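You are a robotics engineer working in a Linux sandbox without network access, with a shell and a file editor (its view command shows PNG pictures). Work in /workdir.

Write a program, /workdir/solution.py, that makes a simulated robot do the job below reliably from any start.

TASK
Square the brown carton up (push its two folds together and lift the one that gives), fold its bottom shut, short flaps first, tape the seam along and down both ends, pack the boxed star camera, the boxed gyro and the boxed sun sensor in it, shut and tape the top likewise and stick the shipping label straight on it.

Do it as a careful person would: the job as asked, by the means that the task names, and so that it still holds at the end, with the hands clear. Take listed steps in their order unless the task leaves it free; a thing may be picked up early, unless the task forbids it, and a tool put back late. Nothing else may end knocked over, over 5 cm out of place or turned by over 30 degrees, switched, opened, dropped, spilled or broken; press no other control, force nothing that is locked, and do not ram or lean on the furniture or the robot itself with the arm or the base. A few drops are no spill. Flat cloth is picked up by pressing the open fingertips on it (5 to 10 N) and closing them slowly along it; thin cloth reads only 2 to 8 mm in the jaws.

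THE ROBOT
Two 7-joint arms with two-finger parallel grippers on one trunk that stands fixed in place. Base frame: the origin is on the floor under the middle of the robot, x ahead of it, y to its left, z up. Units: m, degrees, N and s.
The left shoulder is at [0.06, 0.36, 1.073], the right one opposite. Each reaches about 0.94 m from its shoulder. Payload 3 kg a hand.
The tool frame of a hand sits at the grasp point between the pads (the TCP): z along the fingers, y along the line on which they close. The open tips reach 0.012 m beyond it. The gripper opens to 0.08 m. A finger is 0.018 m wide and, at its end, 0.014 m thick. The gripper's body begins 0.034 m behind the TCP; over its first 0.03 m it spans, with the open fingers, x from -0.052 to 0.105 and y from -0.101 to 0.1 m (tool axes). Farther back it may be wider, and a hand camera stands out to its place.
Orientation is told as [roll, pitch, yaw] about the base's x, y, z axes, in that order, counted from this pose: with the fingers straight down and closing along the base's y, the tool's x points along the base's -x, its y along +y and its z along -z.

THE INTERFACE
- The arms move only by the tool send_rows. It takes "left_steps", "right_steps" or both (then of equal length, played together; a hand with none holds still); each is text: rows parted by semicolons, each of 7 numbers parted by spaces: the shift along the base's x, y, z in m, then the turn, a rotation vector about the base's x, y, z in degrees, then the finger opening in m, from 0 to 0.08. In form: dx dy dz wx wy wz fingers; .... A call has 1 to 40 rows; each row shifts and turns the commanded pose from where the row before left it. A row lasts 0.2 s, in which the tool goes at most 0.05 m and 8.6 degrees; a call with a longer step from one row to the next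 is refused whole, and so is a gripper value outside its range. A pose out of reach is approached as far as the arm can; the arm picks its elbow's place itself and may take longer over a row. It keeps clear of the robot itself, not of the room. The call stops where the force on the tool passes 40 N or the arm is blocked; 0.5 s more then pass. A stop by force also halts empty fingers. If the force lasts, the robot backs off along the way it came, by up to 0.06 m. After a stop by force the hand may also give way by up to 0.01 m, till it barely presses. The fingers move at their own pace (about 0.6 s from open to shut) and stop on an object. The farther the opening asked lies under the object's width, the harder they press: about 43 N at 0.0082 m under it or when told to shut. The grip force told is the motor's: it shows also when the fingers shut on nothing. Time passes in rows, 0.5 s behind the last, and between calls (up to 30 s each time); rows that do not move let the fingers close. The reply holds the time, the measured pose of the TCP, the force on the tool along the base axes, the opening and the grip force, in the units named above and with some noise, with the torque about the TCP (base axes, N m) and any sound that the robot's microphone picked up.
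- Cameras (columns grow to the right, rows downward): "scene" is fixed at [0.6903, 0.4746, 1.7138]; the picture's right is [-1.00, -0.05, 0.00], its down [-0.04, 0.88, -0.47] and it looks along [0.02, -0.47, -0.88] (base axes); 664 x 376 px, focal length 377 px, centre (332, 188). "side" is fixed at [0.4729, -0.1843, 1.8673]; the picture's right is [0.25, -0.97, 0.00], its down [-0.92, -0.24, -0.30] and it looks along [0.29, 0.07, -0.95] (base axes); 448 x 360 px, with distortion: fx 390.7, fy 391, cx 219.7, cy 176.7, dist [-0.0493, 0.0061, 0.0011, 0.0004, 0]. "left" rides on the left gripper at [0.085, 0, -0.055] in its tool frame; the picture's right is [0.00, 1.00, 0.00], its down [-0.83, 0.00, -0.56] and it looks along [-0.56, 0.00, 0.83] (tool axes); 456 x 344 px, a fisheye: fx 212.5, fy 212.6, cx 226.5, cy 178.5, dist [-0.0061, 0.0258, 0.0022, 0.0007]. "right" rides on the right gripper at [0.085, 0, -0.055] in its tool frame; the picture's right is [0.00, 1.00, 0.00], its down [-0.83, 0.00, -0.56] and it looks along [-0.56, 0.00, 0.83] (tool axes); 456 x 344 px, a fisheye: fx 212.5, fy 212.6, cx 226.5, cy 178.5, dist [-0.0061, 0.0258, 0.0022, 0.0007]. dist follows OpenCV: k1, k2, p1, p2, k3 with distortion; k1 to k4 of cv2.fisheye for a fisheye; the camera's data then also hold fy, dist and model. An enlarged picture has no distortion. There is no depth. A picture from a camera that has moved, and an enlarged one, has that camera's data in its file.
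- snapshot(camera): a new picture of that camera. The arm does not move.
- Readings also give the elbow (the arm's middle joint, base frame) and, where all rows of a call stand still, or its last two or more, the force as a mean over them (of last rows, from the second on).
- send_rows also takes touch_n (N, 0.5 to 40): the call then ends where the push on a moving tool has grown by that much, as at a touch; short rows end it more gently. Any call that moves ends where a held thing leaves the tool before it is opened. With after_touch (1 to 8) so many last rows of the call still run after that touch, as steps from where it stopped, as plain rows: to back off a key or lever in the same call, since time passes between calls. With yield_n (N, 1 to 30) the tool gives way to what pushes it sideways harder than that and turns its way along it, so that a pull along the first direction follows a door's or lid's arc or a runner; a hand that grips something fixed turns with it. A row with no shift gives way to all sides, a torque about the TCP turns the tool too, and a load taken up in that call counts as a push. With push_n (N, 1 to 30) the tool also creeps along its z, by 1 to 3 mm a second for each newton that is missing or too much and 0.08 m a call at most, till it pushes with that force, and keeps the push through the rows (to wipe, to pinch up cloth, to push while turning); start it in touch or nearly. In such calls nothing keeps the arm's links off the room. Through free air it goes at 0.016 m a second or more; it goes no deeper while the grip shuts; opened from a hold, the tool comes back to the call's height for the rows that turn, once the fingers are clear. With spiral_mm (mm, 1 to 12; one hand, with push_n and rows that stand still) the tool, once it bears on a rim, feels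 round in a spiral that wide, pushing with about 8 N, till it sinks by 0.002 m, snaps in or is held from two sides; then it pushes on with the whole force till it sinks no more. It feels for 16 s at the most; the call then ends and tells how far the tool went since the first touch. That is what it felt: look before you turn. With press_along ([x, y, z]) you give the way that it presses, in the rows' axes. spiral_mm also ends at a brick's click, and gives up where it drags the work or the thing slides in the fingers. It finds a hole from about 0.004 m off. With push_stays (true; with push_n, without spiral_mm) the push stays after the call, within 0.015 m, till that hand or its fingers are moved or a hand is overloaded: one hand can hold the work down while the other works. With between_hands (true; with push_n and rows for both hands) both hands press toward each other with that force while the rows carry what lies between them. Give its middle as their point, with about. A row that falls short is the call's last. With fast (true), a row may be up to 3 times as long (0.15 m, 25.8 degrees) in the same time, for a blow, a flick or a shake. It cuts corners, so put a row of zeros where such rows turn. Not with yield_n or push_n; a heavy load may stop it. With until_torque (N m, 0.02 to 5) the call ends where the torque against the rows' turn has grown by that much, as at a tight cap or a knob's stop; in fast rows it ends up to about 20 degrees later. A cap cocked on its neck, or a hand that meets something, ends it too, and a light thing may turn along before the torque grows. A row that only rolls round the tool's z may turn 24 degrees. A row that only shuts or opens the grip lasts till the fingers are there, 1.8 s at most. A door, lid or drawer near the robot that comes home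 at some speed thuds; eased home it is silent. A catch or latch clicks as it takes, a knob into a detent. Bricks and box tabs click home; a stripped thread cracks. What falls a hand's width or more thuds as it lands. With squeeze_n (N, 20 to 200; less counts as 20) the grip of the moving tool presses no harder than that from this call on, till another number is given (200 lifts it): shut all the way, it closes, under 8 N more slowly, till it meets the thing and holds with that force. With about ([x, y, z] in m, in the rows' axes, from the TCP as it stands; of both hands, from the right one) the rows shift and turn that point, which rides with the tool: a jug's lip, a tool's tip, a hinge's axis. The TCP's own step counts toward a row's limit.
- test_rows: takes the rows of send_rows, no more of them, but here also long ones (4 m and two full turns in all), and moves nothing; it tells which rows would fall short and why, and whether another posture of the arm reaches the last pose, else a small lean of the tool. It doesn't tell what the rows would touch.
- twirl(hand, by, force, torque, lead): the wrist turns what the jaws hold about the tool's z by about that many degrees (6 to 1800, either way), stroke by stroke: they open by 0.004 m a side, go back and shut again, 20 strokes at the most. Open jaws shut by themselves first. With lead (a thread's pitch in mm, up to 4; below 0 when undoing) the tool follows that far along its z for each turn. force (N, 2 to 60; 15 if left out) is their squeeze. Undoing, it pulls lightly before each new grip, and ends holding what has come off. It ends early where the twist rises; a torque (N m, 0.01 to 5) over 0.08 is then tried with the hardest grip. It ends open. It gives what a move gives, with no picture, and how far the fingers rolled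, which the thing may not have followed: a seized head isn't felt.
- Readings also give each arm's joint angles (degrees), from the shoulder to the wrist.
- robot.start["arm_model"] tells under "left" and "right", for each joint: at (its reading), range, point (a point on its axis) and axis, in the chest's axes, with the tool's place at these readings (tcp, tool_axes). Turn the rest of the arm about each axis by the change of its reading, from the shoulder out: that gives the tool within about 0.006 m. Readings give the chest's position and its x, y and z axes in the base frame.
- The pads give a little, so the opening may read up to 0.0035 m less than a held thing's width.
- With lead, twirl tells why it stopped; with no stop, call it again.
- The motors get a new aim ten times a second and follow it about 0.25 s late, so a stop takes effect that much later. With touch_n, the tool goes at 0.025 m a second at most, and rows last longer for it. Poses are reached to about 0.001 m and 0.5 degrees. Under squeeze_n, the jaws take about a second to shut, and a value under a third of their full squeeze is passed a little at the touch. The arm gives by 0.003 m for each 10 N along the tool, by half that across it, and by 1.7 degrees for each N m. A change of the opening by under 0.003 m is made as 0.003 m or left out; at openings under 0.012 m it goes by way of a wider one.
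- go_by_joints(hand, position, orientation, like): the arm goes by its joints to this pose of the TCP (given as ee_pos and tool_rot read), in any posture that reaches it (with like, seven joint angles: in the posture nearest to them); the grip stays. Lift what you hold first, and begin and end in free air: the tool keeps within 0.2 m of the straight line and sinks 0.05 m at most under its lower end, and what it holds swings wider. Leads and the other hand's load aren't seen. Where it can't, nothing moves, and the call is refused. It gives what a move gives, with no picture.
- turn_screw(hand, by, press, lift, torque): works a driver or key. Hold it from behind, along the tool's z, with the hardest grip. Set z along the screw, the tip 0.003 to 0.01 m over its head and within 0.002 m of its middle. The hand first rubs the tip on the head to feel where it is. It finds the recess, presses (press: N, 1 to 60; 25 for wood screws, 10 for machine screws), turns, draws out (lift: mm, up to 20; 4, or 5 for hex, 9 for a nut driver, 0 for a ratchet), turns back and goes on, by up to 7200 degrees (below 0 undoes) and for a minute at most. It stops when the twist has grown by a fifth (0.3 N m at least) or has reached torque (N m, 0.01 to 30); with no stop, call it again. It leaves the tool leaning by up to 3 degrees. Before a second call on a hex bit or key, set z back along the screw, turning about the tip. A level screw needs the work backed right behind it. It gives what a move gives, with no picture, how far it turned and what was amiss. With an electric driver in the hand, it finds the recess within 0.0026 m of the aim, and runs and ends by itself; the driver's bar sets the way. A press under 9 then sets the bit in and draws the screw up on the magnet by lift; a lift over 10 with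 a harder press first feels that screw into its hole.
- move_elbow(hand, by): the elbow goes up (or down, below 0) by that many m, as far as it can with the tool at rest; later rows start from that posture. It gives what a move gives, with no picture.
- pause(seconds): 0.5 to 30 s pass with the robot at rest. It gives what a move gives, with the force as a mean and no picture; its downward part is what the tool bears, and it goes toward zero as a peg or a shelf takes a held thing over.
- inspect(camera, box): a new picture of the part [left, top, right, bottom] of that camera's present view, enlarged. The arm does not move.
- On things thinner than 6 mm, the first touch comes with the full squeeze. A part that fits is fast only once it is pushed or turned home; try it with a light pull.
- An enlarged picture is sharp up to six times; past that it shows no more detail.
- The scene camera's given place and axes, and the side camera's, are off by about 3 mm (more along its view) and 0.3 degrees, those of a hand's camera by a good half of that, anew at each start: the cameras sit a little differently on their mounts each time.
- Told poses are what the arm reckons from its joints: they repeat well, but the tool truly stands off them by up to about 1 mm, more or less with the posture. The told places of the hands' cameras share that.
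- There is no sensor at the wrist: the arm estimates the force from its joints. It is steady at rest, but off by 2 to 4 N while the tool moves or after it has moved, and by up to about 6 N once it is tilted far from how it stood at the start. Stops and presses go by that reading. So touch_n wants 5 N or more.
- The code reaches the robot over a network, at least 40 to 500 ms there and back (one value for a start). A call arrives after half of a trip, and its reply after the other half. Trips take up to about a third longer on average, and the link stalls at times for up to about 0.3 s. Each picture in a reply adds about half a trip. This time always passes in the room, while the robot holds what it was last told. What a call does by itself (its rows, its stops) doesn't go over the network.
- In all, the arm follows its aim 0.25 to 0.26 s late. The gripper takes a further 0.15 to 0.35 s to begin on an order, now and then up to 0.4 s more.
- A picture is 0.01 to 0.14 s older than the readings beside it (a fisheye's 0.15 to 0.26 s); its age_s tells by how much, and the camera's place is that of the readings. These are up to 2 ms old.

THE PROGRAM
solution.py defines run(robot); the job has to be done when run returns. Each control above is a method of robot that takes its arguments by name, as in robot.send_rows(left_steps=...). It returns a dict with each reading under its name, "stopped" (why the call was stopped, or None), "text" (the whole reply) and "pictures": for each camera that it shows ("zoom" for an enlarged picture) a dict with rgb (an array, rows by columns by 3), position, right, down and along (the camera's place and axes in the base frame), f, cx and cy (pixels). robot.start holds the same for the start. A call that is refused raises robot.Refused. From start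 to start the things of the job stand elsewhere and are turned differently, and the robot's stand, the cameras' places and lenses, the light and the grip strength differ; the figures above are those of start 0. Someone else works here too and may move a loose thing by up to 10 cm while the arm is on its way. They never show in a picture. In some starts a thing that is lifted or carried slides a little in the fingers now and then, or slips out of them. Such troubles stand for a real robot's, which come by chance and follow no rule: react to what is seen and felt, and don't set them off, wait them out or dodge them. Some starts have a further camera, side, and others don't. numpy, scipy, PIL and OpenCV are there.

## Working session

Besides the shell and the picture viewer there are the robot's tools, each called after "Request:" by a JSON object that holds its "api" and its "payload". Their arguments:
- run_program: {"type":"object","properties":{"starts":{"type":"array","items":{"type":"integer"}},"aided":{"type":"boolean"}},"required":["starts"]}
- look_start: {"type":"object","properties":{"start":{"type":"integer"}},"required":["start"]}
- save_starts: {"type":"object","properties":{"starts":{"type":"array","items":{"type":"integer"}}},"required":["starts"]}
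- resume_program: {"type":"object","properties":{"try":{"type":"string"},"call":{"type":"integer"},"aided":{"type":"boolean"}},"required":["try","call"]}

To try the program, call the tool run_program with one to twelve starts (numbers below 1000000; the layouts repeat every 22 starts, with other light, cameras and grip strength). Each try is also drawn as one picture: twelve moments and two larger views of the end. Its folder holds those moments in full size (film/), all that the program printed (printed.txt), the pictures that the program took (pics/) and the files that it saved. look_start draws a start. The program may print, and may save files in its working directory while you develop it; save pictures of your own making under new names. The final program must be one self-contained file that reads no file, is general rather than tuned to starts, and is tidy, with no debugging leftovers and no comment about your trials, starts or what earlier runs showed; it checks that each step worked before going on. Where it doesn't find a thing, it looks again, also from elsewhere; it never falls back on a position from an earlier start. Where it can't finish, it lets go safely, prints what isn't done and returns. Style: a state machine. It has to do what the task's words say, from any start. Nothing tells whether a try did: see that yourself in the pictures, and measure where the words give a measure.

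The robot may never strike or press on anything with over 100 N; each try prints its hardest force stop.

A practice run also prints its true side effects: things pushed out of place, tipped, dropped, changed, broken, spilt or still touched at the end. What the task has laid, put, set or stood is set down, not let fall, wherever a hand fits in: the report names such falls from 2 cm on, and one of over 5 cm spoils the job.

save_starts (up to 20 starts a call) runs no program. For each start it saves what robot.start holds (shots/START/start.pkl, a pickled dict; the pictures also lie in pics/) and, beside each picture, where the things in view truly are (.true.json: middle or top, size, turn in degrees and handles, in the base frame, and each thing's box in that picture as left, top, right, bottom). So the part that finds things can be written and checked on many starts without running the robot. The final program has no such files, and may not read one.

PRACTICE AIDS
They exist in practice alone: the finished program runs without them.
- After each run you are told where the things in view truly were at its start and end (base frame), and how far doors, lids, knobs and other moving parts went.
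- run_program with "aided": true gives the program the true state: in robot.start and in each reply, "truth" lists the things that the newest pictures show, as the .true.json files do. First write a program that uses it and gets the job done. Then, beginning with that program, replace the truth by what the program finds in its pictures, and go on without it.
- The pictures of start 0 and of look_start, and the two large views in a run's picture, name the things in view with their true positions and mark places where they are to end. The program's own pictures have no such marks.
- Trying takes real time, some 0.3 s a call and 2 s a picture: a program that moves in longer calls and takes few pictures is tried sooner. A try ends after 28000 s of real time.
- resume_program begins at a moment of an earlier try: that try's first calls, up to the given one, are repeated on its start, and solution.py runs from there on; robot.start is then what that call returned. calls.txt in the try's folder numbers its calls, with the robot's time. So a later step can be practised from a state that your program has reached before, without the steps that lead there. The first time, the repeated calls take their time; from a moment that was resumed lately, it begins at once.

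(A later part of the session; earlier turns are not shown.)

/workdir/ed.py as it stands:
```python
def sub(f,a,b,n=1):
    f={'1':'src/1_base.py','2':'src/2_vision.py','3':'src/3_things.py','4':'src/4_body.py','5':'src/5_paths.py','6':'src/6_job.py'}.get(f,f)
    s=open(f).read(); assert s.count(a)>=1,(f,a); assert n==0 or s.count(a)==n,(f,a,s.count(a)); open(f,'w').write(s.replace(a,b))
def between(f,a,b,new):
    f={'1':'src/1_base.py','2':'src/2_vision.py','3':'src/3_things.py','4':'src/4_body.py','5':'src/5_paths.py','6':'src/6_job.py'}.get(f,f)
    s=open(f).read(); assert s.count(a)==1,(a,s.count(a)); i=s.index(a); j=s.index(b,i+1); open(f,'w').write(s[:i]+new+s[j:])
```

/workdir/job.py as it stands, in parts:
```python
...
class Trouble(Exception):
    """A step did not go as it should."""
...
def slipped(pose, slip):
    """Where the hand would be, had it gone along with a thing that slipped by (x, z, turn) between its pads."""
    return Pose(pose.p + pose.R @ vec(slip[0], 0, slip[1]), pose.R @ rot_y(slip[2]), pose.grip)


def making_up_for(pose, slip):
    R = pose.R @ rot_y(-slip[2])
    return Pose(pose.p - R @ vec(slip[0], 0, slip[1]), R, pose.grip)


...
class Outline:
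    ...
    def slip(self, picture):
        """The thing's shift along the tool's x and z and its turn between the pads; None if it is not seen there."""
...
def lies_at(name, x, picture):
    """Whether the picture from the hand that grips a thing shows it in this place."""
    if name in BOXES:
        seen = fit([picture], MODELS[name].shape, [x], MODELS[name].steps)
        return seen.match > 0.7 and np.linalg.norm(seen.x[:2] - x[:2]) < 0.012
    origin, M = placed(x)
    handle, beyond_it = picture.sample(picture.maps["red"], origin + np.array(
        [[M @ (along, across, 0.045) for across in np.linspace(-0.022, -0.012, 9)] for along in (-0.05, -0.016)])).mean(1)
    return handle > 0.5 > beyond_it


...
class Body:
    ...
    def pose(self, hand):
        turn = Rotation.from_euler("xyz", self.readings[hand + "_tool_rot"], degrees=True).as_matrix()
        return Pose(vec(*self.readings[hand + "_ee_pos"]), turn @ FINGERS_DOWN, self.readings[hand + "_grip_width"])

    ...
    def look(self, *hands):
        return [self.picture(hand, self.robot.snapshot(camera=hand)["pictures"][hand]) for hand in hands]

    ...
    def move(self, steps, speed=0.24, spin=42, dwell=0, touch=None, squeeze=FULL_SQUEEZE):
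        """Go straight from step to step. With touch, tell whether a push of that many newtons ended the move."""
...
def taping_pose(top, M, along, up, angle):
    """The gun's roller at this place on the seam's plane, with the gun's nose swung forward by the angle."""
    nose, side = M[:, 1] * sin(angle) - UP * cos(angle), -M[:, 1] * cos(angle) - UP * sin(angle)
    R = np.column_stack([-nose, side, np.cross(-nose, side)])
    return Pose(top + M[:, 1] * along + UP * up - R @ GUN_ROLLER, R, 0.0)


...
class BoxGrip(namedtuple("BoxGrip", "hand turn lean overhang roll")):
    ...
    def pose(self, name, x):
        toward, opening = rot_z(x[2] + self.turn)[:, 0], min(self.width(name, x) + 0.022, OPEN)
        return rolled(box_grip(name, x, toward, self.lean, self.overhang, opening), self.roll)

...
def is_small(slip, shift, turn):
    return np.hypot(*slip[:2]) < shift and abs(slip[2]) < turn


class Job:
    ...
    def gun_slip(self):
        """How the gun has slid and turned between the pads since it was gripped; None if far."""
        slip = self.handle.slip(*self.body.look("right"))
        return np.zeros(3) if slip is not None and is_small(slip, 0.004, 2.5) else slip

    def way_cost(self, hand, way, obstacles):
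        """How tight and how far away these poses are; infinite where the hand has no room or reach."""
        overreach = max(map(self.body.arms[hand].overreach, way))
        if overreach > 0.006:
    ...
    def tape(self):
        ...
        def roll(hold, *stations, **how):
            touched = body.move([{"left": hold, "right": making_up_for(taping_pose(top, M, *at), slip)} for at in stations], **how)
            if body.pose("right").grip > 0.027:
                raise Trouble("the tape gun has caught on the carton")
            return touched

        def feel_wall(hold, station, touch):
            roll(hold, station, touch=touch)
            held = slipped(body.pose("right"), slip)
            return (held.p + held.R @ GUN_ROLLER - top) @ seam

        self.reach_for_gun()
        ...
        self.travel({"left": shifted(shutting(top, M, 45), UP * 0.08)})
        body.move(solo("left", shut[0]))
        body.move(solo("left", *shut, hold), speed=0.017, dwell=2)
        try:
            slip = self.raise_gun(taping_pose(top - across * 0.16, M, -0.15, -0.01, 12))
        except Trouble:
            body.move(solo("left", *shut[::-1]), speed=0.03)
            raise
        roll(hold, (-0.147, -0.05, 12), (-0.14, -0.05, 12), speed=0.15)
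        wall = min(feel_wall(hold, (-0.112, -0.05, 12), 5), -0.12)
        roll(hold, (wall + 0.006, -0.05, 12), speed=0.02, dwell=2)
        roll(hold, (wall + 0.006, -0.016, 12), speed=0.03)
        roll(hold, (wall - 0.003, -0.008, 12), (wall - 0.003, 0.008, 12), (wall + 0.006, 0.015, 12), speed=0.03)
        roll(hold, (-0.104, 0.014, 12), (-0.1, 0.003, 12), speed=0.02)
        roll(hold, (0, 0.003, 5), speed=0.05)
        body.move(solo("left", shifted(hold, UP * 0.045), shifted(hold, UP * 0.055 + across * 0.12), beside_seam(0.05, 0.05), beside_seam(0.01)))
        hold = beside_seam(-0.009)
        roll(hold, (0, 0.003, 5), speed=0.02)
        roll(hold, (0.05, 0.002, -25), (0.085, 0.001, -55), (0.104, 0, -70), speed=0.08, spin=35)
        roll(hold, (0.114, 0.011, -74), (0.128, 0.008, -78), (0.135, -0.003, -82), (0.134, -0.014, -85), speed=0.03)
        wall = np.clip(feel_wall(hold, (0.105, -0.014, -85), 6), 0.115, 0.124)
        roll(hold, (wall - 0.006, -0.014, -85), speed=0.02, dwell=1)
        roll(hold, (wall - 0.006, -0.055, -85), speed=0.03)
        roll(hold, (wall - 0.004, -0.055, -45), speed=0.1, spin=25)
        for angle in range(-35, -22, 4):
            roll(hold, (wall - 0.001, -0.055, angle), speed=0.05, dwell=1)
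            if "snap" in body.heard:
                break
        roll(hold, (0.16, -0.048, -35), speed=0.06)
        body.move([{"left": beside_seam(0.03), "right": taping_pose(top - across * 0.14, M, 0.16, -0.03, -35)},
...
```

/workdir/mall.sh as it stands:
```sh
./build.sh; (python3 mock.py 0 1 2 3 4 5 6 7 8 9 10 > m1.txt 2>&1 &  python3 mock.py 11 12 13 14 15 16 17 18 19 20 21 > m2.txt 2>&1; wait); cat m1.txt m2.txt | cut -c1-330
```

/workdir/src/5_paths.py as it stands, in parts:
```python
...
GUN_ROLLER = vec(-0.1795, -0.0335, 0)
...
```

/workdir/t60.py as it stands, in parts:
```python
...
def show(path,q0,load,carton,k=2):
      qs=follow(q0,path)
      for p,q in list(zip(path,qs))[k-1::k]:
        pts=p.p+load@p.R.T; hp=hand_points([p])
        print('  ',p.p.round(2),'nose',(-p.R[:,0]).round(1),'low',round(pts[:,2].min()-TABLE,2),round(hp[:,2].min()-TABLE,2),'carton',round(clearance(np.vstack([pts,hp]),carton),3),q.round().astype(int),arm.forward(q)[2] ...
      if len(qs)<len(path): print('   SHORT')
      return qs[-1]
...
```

```bash
cd /workdir && cp -r src src_bak6 && python3 - <<'E'
from ed import *
sub('6','''        roll(hold, (-0.147, -0.05, 12), (-0.14, -0.05, 12), speed=0.15)
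        wall = min(feel_wall(hold, (-0.112, -0.05, 12), 5), -0.12)
        roll(hold, (wall + 0.006, -0.05, 12), speed=0.02, dwell=2)
        roll(hold, (wall + 0.006, -0.016, 12), speed=0.03)
        roll(hold, (wall - 0.003, -0.008, 12), (wall - 0.003, 0.008, 12), (wall + 0.006, 0.015, 12), speed=0.03)
        roll(hold, (-0.104, 0.014, 12), (-0.1, 0.003, 12), speed=0.02)
''','''        roll(hold, (-0.147, -0.05, 12), (-0.136, -0.05, 12), speed=0.15)
        along = dab_far_wall(-0.05)
        for up in (-0.033, -0.016):
            roll(hold, (along + 0.002, up, 12), speed=0.05)
            if "rip" not in body.heard:
                along = dab_far_wall(up, along)
        roll(hold, (-0.127, -0.008, 12), (-0.127, 0.008, 12), (-0.117, 0.015, 12), speed=0.03)
        roll(hold, (-0.104, 0.014, 12), (-0.1, 0.003, 12), speed=0.02)
''')
sub('6','''        def feel_wall(hold, station, touch):
            roll(hold, station, touch=touch)
            held = slipped(body.pose("right"), slip)
            return (held.p + held.R @ GUN_ROLLER - top) @ seam
''','''        def dab_far_wall(up, first=-0.118):
            """Press briskly, as weak jaws yield to a slow push, and deeper each time until tape is heard to unroll."""
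            for along in np.arange(first, -0.104, 0.004):
                roll(hold, (-0.131, up, 12), (along, up, 12), speed=0.1, dwell=1)
                if "rip" in body.heard:
                    break
            return along
''')
sub('6','''        wall = np.clip(feel_wall(hold, (0.105, -0.014, -85), 6), 0.115, 0.124)
''','''        roll(hold, (0.105, -0.014, -85), touch=6)
        held = slipped(body.pose("right"), slip)
        wall = np.clip((held.p + held.R @ GUN_ROLLER - top) @ seam, 0.115, 0.124)
''')
sub('6','''            touched = body.move([{"left": hold, "right": making_up_for(taping_pose(top, M, *at), slip)} for at in stations], **how)
            if body.pose("right").grip > 0.027:
                raise Trouble("the tape gun has caught on the carton")
            return touched
''','''            body.move([{"left": hold, "right": making_up_for(taping_pose(top, M, *at), slip)} for at in stations], **how)
            if body.pose("right").grip > 0.027:
                raise Trouble("the tape gun has caught on the carton")
''')
sub('6','''        slip = self.handle.slip(*self.body.look("right"))
        return np.zeros(3) if slip is not None and is_small(slip, 0.004, 2.5) else slip
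''','''        slip = self.handle.slip(*self.body.look("right"))
        if slip is None or abs(slip[0]) > 0.015:
            return None
        slip[0] = 0
        return np.zeros(3) if is_small(slip, 0.004, 2.5) else slip
''')
sub('6','''"""How the gun has slid and turned between the pads since it was gripped; None if far."""''',
'''"""How the gun has sunk and turned between the pads; None if far. A short slide along the handle does not show."""''')
sub('3','for along in (-0.05, -0.016)])','for along in (-0.055, 0)])')
E
sed -n 514,660p runs/062_start28/log.txt | grep -v "^ *truth\|snap" | sed 's/q\[[^]]*\]//g; s/fits.*truth/truth/' | cut -c1-170 | sed -n 12,100p
```

```text
 [293 550s] take:1484 send | R [ 0.7639 -0.4771 0.7934] F[-1 0 -6] g0.0218 
 [294 554s] travel:1399 send | R [ 0.7809 -0.3536 0.9552] F[-1 0 -2] g0.0 
 TEXT stopped in row 14 (right hand): the held thing left the tool; the commanded pose is now the measured one
 [295 557s] tape:1839 send | L [0.5718 0.0118 0.8966] F[1 2 2] g0.0773 
tape: stopped in row 14 (right hand): the held thing left the tool; the commanded pose is now the measured one
STATE recover call 295 t=557 wall=853
 [296 558s] free_hands:2042 send | R [ 0.7813 -0.3532 0.9554] F[-2 -1 -2] g0.0 
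 [297 560s] free_hands:2045 send | L [0.5718 0.0115 0.8967] F[1 2 2] g0.0773 
 [298 562s] free_hands:2045 send | R [ 0.7813 -0.3532 0.9554] F[-2 -1 -2] g0.0152 
 [299 563s] free_hands:2045 send | L [0.5616 0.0149 0.9391] F[1 1 1] g0.0773  | R [ 0.7845 -0.3693 0.992 ] F[ 1 0 -3] g0.0152 
 [300 565s] free_hands:2045 send | L [0.5616 0.0145 1.0668] F[2 0 0] g0.0773  | R [ 0.769 -0.37 1.0697] F[ 1 -1 -3] g0.0152 
 [301 569s] look_from:1403 send | L [0.5622 0.196 1.1363] F[0 1 2] g0.0773  | R [ 0.5626 -0.2318 1.1391] F[-2 0 0] g0.0799 
 [302 572s] look_from:1405 go_b | R [ 0.5625 -0.2316 1.1388] F[-2 0 -2] g0.0799 
    find top: [ 0.6476 -0.0165 69.      3.9062 90.     90.     51.0625 56.3125] truth: brown carton [0.623, -0.091, 0.792] y160.0 t90 brown carton inside [0.649, -0.019, 
 [305 575s] look_from:1403 send | L [0.6703 0.2695 1.099 ] F[2 1 2] g0.0773  | R [ 0.6702 -0.2196 1.1002] F[-2 0 -2] g0.0799 
    find_fallen tape gun: [  0.8246  -0.1943 -15.2736   1.    ] truth: red tape gun [0.822, -0.193, 0.767] y-15.0 t176
STATE set_right call 307 t=575 wall=882
 [308 582s] travel:1399 send | L [0.5494 0.42 1.1012] F[2 1 0] g0.0773 
 [309 584s] look_from:1403 send | R [ 0.7513 -0.3157 0.9789] F[-1 0 0] g0.0799 
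 [311 588s] look_from:1403 send | R [ 0.7864 -0.1708 0.9784] F[-1 -1 -1] g0.0799 
    find_fallen tape gun: [  0.8231  -0.1945 -15.0224   1.    ] truth: red tape gun [0.822, -0.193, 0.767] y-15.0 t176
 [313 591s] travel:1399 send | L [0.5499 0.4199 1.1012] F[2 1 1] g0.0773 
 [314 592s] travel:1399 send | R [ 0.7197 -0.2497 1.0696] F[-1 1 0] g0.0799 
 [315 596s] travel:1399 go_b | R [ 0.72 -0.2503 1.0706] F[1 0 0] g0.0799 
 [316 598s] travel:1399 send | R [ 0.8186 -0.2093 0.8699] F[-1 0 0] g0.0155 
 [317 599s] draw:2140 send | R [ 0.8195 -0.2093 0.8357] F[ 0 0 -2] g0.0155 
 [318 601s] draw:2141 send | R [ 0.8202 -0.2091 0.8107] F[-2 0 1] g0.0155 
 TEXT stopped in row 1 (right hand): the force on the tool changed by as much as was asked; the commanded pose now lies on the row's line, as far along as the tool got
 [319 604s] draw:2143 send | R [ 0.7604 -0.2967 0.8114] F[0 2 4] g0.0155 
 [320 605s] draw:2144 send | R [ 0.7594 -0.2995 0.8781] F[-2 0 -1] g0.0155 
STATE set_right call 320 t=605 wall=920
 [321 606s] travel:1399 send | L [0.5499 0.4198 1.1012] F[1 1 2] g0.0773 
 [322 609s] look_from:1403 send | R [ 0.6899 -0.4052 0.9786] F[-2 -2 -5] g0.0799 
 [324 612s] look_from:1403 send | R [ 0.7251 -0.2617 0.9784] F[ 0 -2 -1] g0.0799 
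    find_fallen tape gun: [  0.7639  -0.278  -14.309    1.    ] truth: red tape gun [0.763, -0.277, 0.767] y-15.0 t176
 [326 615s] travel:1399 send | R [ 0.6399 -0.2295 0.833 ] F[-1 1 -2] g0.05 
 [327 616s] flip_gun:2208 send | R [ 0.64 -0.2293 0.8027] F[-1 0 -1] g0.05 
 [328 618s] flip_gun:2209 send | R [ 0.6402 -0.2291 0.7629] F[ 0 -2 0] g0.05 
 [329 621s] flip_gun:2210 send | R [ 0.6402 -0.2291 0.7629] F[-1 -2 1] g0.0218 
 [330 626s] flip_gun:2213 send | R [ 0.6399 -0.229 1.0924] F[-1 -1 -6] g0.0218 
 [331 627s] flip_gun:2214 send | R [ 0.64 -0.2288 1.0931] F[-1 -1 -7] g0.0218 
 [332 630s] flip_gun:2215 send | R [ 0.817 -0.2752 1.0702] F[ 1 0 -1] g0.0111 
 TEXT stopped in row 15 (right hand): the held thing left the tool; the commanded pose is now the measured one
set_right: stopped in row 15 (right hand): the held thing left the tool; the commanded pose is now the measured one
STATE recover call 332 t=630 wall=954
 [333 632s] free_hands:2045 send | L [0.55 0.42 1.1011] F[2 1 1] g0.0773 
 [334 633s] free_hands:2045 send | R [ 0.8169 -0.2754 1.07 ] F[ 0 0 -1] g0.0152 
 [335 635s] free_hands:2045 send | L [0.5498 0.4197 1.1465] F[0 2 1] g0.0773  | R [ 0.8164 -0.2779 1.1147] F[-1 0 0] g0.0152 
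 [336 636s] free_hands:2045 send | L [0.5499 0.4197 1.1463] F[0 2 1] g0.0773  | R [ 0.8166 -0.2779 1.115 ] F[-1 -1 -1] g0.0152 
 [337 640s] look_from:1403 send | L [0.5614 0.1976 1.1404] F[2 1 2] g0.0773  | R [ 0.562 -0.2308 1.1395] F[ 2 1 -1] g0.0795 
    find top: [ 0.6476 -0.0165 69.      4.4688 90.     90.     51.25   58.75  ] truth: brown carton [0.623, -0.091, 0.792] y160.0 t90 brown carton inside [0.649, -0.019, 
 [340 644s] look_from:1403 send | L [0.6703 0.2698 1.0998] F[1 1 0] g0.0773  | R [ 0.6704 -0.2191 1.0999] F[-2 0 1] g0.0795 
    find_fallen tape gun: [  0.6681  -0.2737 -16.707    2.    ] truth: red tape gun [0.666, -0.27, 0.789] y-17.0 t90
STATE set_right call 342 t=644 wall=971
 [343 648s] travel:1399 send | L [0.5496 0.4195 1.0997] F[2 2 1] g0.0773 
 [344 651s] look_from:1403 send | R [ 0.5961 -0.3953 0.9784] F[-1 0 -2] g0.0795 
 [346 654s] look_from:1403 send | R [ 0.63 -0.2508 0.9803] F[-1 -3 -2] g0.0795 
    find_fallen tape gun: [  0.6656  -0.2711 -16.4244   2.    ] truth: red tape gun [0.666, -0.27, 0.789] y-17.0 t90
 [348 660s] travel:1399 send | L [0.55 0.4198 1.0999] F[1 2 1] g0.0773 
 [349 666s] travel:1399 send | R [ 0.6981 -0.2793 0.922 ] F[ 0 -1 1] g0.0155 
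 [350 666s] draw:2140 send | R [ 0.6983 -0.2784 0.8864] F[-2 -1 0] g0.0155 
 [351 669s] draw:2141 send | R [ 0.6989 -0.2786 0.8605] F[-2 1 -1] g0.0155 
 TEXT stopped in row 1 (right hand): the force on the tool changed by as much as was asked; the commanded pose now lies on the row's line, as far along as the tool got
 [352 670s] draw:2143 send | R [ 0.6691 -0.3076 0.8609] F[1 2 6] g0.0155 
 [353 672s] draw:2144 send | R [ 0.6682 -0.309 0.9278] F[ 0 0 -3] g0.0155 
STATE set_right call 353 t=672 wall=1004
 [354 673s] travel:1399 send | L [0.55 0.4198 1.0999] F[2 1 1] g0.0773 
 [355 676s] look_from:1403 send | R [ 0.5623 -0.422 0.9781] F[ 0 -1 -2] g0.0799 
 [357 679s] look_from:1403 send | R [ 0.5978 -0.2773 0.9788] F[ 0 0 -2] g0.0799 
    find_fallen tape gun: [  0.6396  -0.2963 -12.8776   2.    ] truth: red tape gun [0.64, -0.295, 0.788] y-14.0 t90
 [359 685s] travel:1399 send | L [0.55 0.4198 1.0999] F[2 2 1] g0.0773 
 [360 687s] travel:1399 send | R [ 0.6887 -0.246 0.9007] F[ 0 0 -1] g0.0 
 [361 688s] topple_gun:2177 send | R [ 0.6883 -0.2465 0.8393] F[-1 1 0] g0.0 
 [362 694s] topple_gun:2178 send | R [ 0.6664 -0.3434 0.8895] F[-2 1 -2] g0.0 
STATE set_right call 362 t=694 wall=1029
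 [363 695s] travel:1399 send | L [0.55 0.4198 1.0999] F[2 1 1] g0.0773 
 [364 698s] look_from:1403 send | R [ 0.55 -0.4891 0.9791] F[-1 0 -2] g0.0799 
 [366 702s] look_from:1403 send | R [ 0.5854 -0.3469 0.9791] F[ 0 -1 -2] g0.0799 
    find_fallen tape gun: [  0.5938  -0.4237 -38.4181   0.    ] truth: red tape gun [0.593, -0.423, 0.769] y-39.0 t0
STATE set_right call 367 t=702 wall=1036
STATE tape call 367 t=702 wall=1036
 [368 704s] travel:1399 send | R [ 0.575 -0.4137 0.9289] F[-2 0 -2] g0.05 
    find tape gun: [  0.5924  -0.4237 -38.7931   0.    ] truth: red tape gun [0.593, -0.423, 0.769] y-39.0 t0
 [370 707s] travel:1399 send | L [0.5712 0.013 0.9763] F[1 1 1] g0.0773 
 [371 708s] tape:1834 send | L [0.5721 0.0124 0.9003] F[2 1 2] g0.0773 
 [372 713s] tape:1835 send | L [0.5729 0.0117 0.8598] F[ 2 2 11] g0.0503 
    find tape gun: [  0.593   -0.4231 -38.8868   0.    ] truth: red tape gun [0.593, -0.423, 0.769] y-39.0 t0
```

View /workdir/runs/062_start28/film.png

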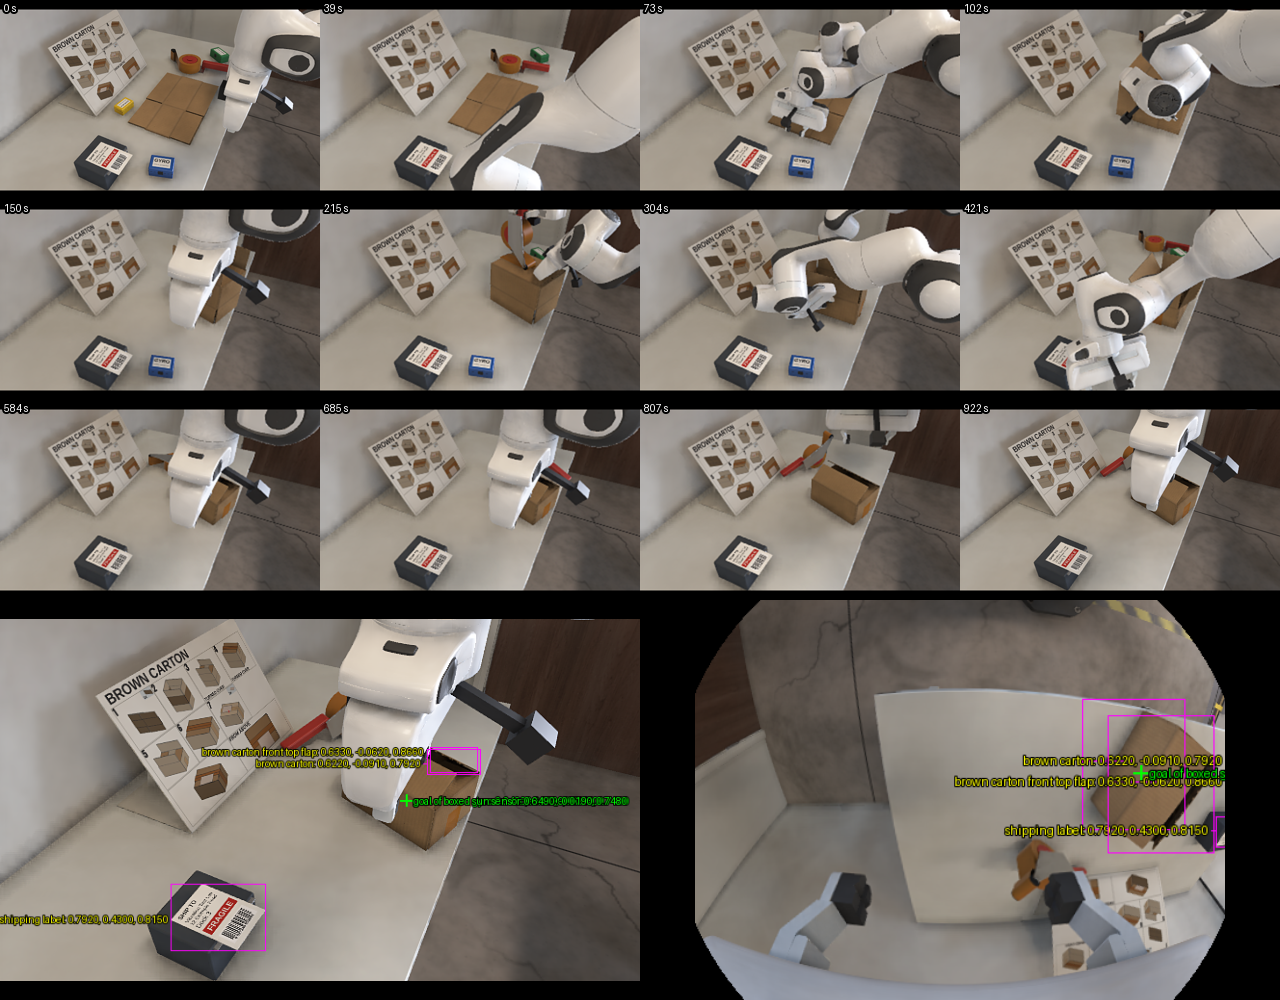

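```bash
cd /workdir && cat cfg.py && cat build.sh && wc -l src/* && bash mall.sh | grep -v "joints?" | tail -40
```

```text
RESUME=['056_start17/state_82.pkl']
WATCH=()
TRIALS=[(12,'steps'),(12,'dab'),(3,'steps'),(3,'dab'),(-5,'steps'),(-12,'steps')]
exec(open('/workdir/exp1.py').read())
def hook(job): experiment(job); return True
#!/bin/bash
cd /workdir && cat src/[0-9]*.py > job.py && cat job.py tail.py > devjob.py
cat > solution.py <<'F'
import sys, shutil
sys.path.insert(0, '/workdir')
shutil.copy('/workdir/devjob.py', 'devjob_copy.txt')
from devjob import run
F
   294 src/1_base.py
   253 src/2_vision.py
   278 src/3_things.py
   216 src/4_body.py
   291 src/5_paths.py
   915 src/6_job.py
  2247 total
0 last finish y 0.02 -0.03 0.02 t 722 cpu 8 gyro:l0 (0.62 0.39 0) sun :l0 (0.74 0.50 270) tape:r0 (0.77 -0.36 0) tape:r0 (0.77 -0.36 0) gyro:l28 sun :l28 star:r12 tape:r0 (0.76 -0.35 -7) {'take_label': 2}
1 last finish y 0.02 0.0 0.02 t 684 cpu 6 tape:r0 (0.80 -0.32 0) tape:r0 (0.80 -0.32 0) gyro:l28 sun :l28 star:r12 tape:r0 (0.70 -0.21 4) {'take_label': 2}
2 last finish y 0.02 -0.03 0.02 t 691 cpu 7 star:r-10 (0.70 -0.52 45) tape:r0 (0.80 -0.32 0) tape:r0 (0.80 -0.32 0) gyro:l28 sun :l28 star:r12 tape:r0 (0.76 -0.26 8) {'take_label': 2}
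3 last finish y 0.02 0.0 0.02 t 698 cpu 7 star:r0 (0.66 -0.44 225) tape:r0 (0.80 -0.32 0) tape:r0 (0.80 -0.32 0) gyro:l28 sun :l28 star:r12 tape:r0 (0.81 -0.23 2) {'take_label': 2}
4 last finish y 0.02 -0.03 0.02 t 700 cpu 7 gyro:l0R (0.58 0.54 135) tape:r0 (0.71 -0.35 0) tape:r0 (0.71 -0.35 0) gyro:l28 sun :l28 star:r12 tape:r0 (0.71 -0.31 8) {'take_label': 2}
5 last finish y 0.02 -0.03 0.02 t 709 cpu 8 gyro:l0R (0.58 0.36 180) sun :l10 (0.58 0.50 225) tape:r0 (0.80 -0.36 0) tape:r0 (0.80 -0.36 0) gyro:l28 sun :l28 star:r12 tape:r0 (0.72 -0.36 6) {'take_label': 2}
6 last finish y 0.02 -0.02 0.02 t 712 cpu 7 sun :l40 (0.62 0.48 45) tape:r0 (0.80 -0.45 5) tape:r0 (0.80 -0.45 5) gyro:l28 sun :l28 star:r12 tape:r0 (0.75 -0.25 5) {'take_label': 2}
7 last finish y 0.02 -0.03 0.02 t 698 cpu 8 gyro:l-10L (0.70 0.45 225) tape:r0 (0.80 -0.32 0) tape:r0 (0.80 -0.32 0) gyro:l28 sun :l28 star:r12 tape:r0 (0.80 -0.24 27) {'take_label': 2}
8 last finish y 0.02 -0.03 0.02 t 695 cpu 7 sun :l0 (0.74 0.55 0) tape:r0 (0.80 -0.32 0) tape:r0 (0.80 -0.32 0) gyro:l28 sun :l28 star:r12 tape:r0 (0.74 -0.25 16) {'take_label': 2}
9 last finish y 0.02 0.01 0.02 t 736 cpu 9 gyro:l0 (0.62 0.38 45) sun :l-20 (0.66 0.52 180) tape:r0 (0.80 -0.49 0) star:r0 (0.58 -0.41 0) tape:r0 (0.80 -0.49 0) gyro:l28 sun :l28 star:r12 tape:r0 (0.70 -0.21 0) {'make_room': 8, 'take_label': 2}
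10 last finish y 0.02 0.01 0.02 t 692 cpu 7 star:r0 (0.70 -0.52 45) tape:r0 (0.80 -0.32 0) tape:r0 (0.80 -0.32 0) gyro:l28 sun :l28 star:r12 tape:r0 (0.78 -0.21 5) {'square_up': 8, 'take_label': 2}
11 last finish y 0.02 -0.02 0.02 t 725 cpu 8 gyro:l0R (0.62 0.38 315) sun :l40 (0.74 0.59 0) tape:r0 (0.80 -0.32 0) tape:r0 (0.80 -0.32 0) gyro:l28 sun :l28 star:r12 tape:r0 (0.75 -0.25 5) {'take_label': 2}
12 last finish y 0.02 -0.03 0.02 t 699 cpu 7 gyro:l0 (0.70 0.38 270) tape:r0 (0.80 -0.32 0) tape:r0 (0.80 -0.32 0) gyro:l28 sun :l28 star:r12 tape:r0 (0.73 -0.26 5) {'take_label': 2}
13 last finish y 0.02 -0.03 0.02 t 710 cpu 8 gyro:l0R (0.70 0.45 315) sun :l0 (0.58 0.38 225) tape:r0 (0.80 -0.32 0) tape:r0 (0.80 -0.32 0) gyro:l28 sun :l28 star:r12 tape:r0 (0.78 -0.27 12) {'take_label': 2}
14 last finish y -0.05 -0.03 -0.05 t 713 cpu 8 gyro:l-10 (0.58 0.29 180) sun :r-20 (0.58 -0.45 180) tape:r0 (0.80 -0.38 -10) tape:r0 (0.80 -0.38 -10) gyro:l28 sun :r28 star:r12 tape:r0 (0.76 -0.34 -10) {'take_label': 2}
15 last finish y 0.02 -0.03 0.02 t 697 cpu 8 gyro:l0 (0.62 0.38 135) sun :l20 (0.70 0.52 180) tape:r0 (0.84 -0.34 -12) gyro:l28 sun :l28 star:r12 tape:r0 (0.84 -0.34 -12) {'take_label': 2}
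16 last finish y 0.02 -0.01 0.02 t 712 cpu 8 gyro:l0 (0.70 0.48 0) star:r0 (0.70 -0.52 225) tape:r0 (0.80 -0.32 0) tape:r0 (0.80 -0.32 0) gyro:l28 sun :l28 star:r12 tape:r0 (0.75 -0.24 10) {'take_label': 2}
17 last finish y 0.02 -0.03 0.02 t 722 cpu 7 gyro:r40L (0.58 -0.45 45) sun :l0 (0.74 0.36 270) tape:r0 (0.87 -0.46 -10) gyro:r28 sun :l28 star:r12 tape:r0 (0.87 -0.46 -10) {'take_label': 2}
18 last finish y 0.02 -0.03 0.02 t 697 cpu 7 star:r0 (0.70 -0.52 315) tape:r0 (0.80 -0.32 0) tape:r0 (0.80 -0.32 0) gyro:l28 sun :l28 star:r12 tape:r0 (0.74 -0.27 4) {'take_label': 2}
19 last finish y 0.02 -0.03 0.02 t 742 cpu 8 gyro:l0 (0.70 0.39 0) sun :l0R (0.58 0.50 90) star:r-30 (0.78 -0.59 0) tape:r0 (0.77 -0.38 -4) tape:r0 (0.77 -0.38 -4) gyro:l28 sun :l28 star:r12 tape:r0 (0.74 -0.36 -4) {'make_room': 8, 'take_label': 2}
20 last finish y 0.02 0.01 0.02 t 729 cpu 7 gyro:l40 (0.58 0.59 135) tape:r0 (0.80 -0.32 0) tape:r0 (0.80 -0.32 0) gyro:l28 sun :l28 star:r12 tape:r0 (0.77 -0.21 12) {'take_label': 2}
21 last finish y 0.02 -0.02 0.02 t 714 cpu 7 sun :l40 (0.78 0.59 135) tape:r0 (0.80 -0.32 0) tape:r0 (0.80 -0.32 0) gyro:l28 sun :l28 star:r12 tape:r0 (0.80 -0.23 20) {'take_label': 2}
```

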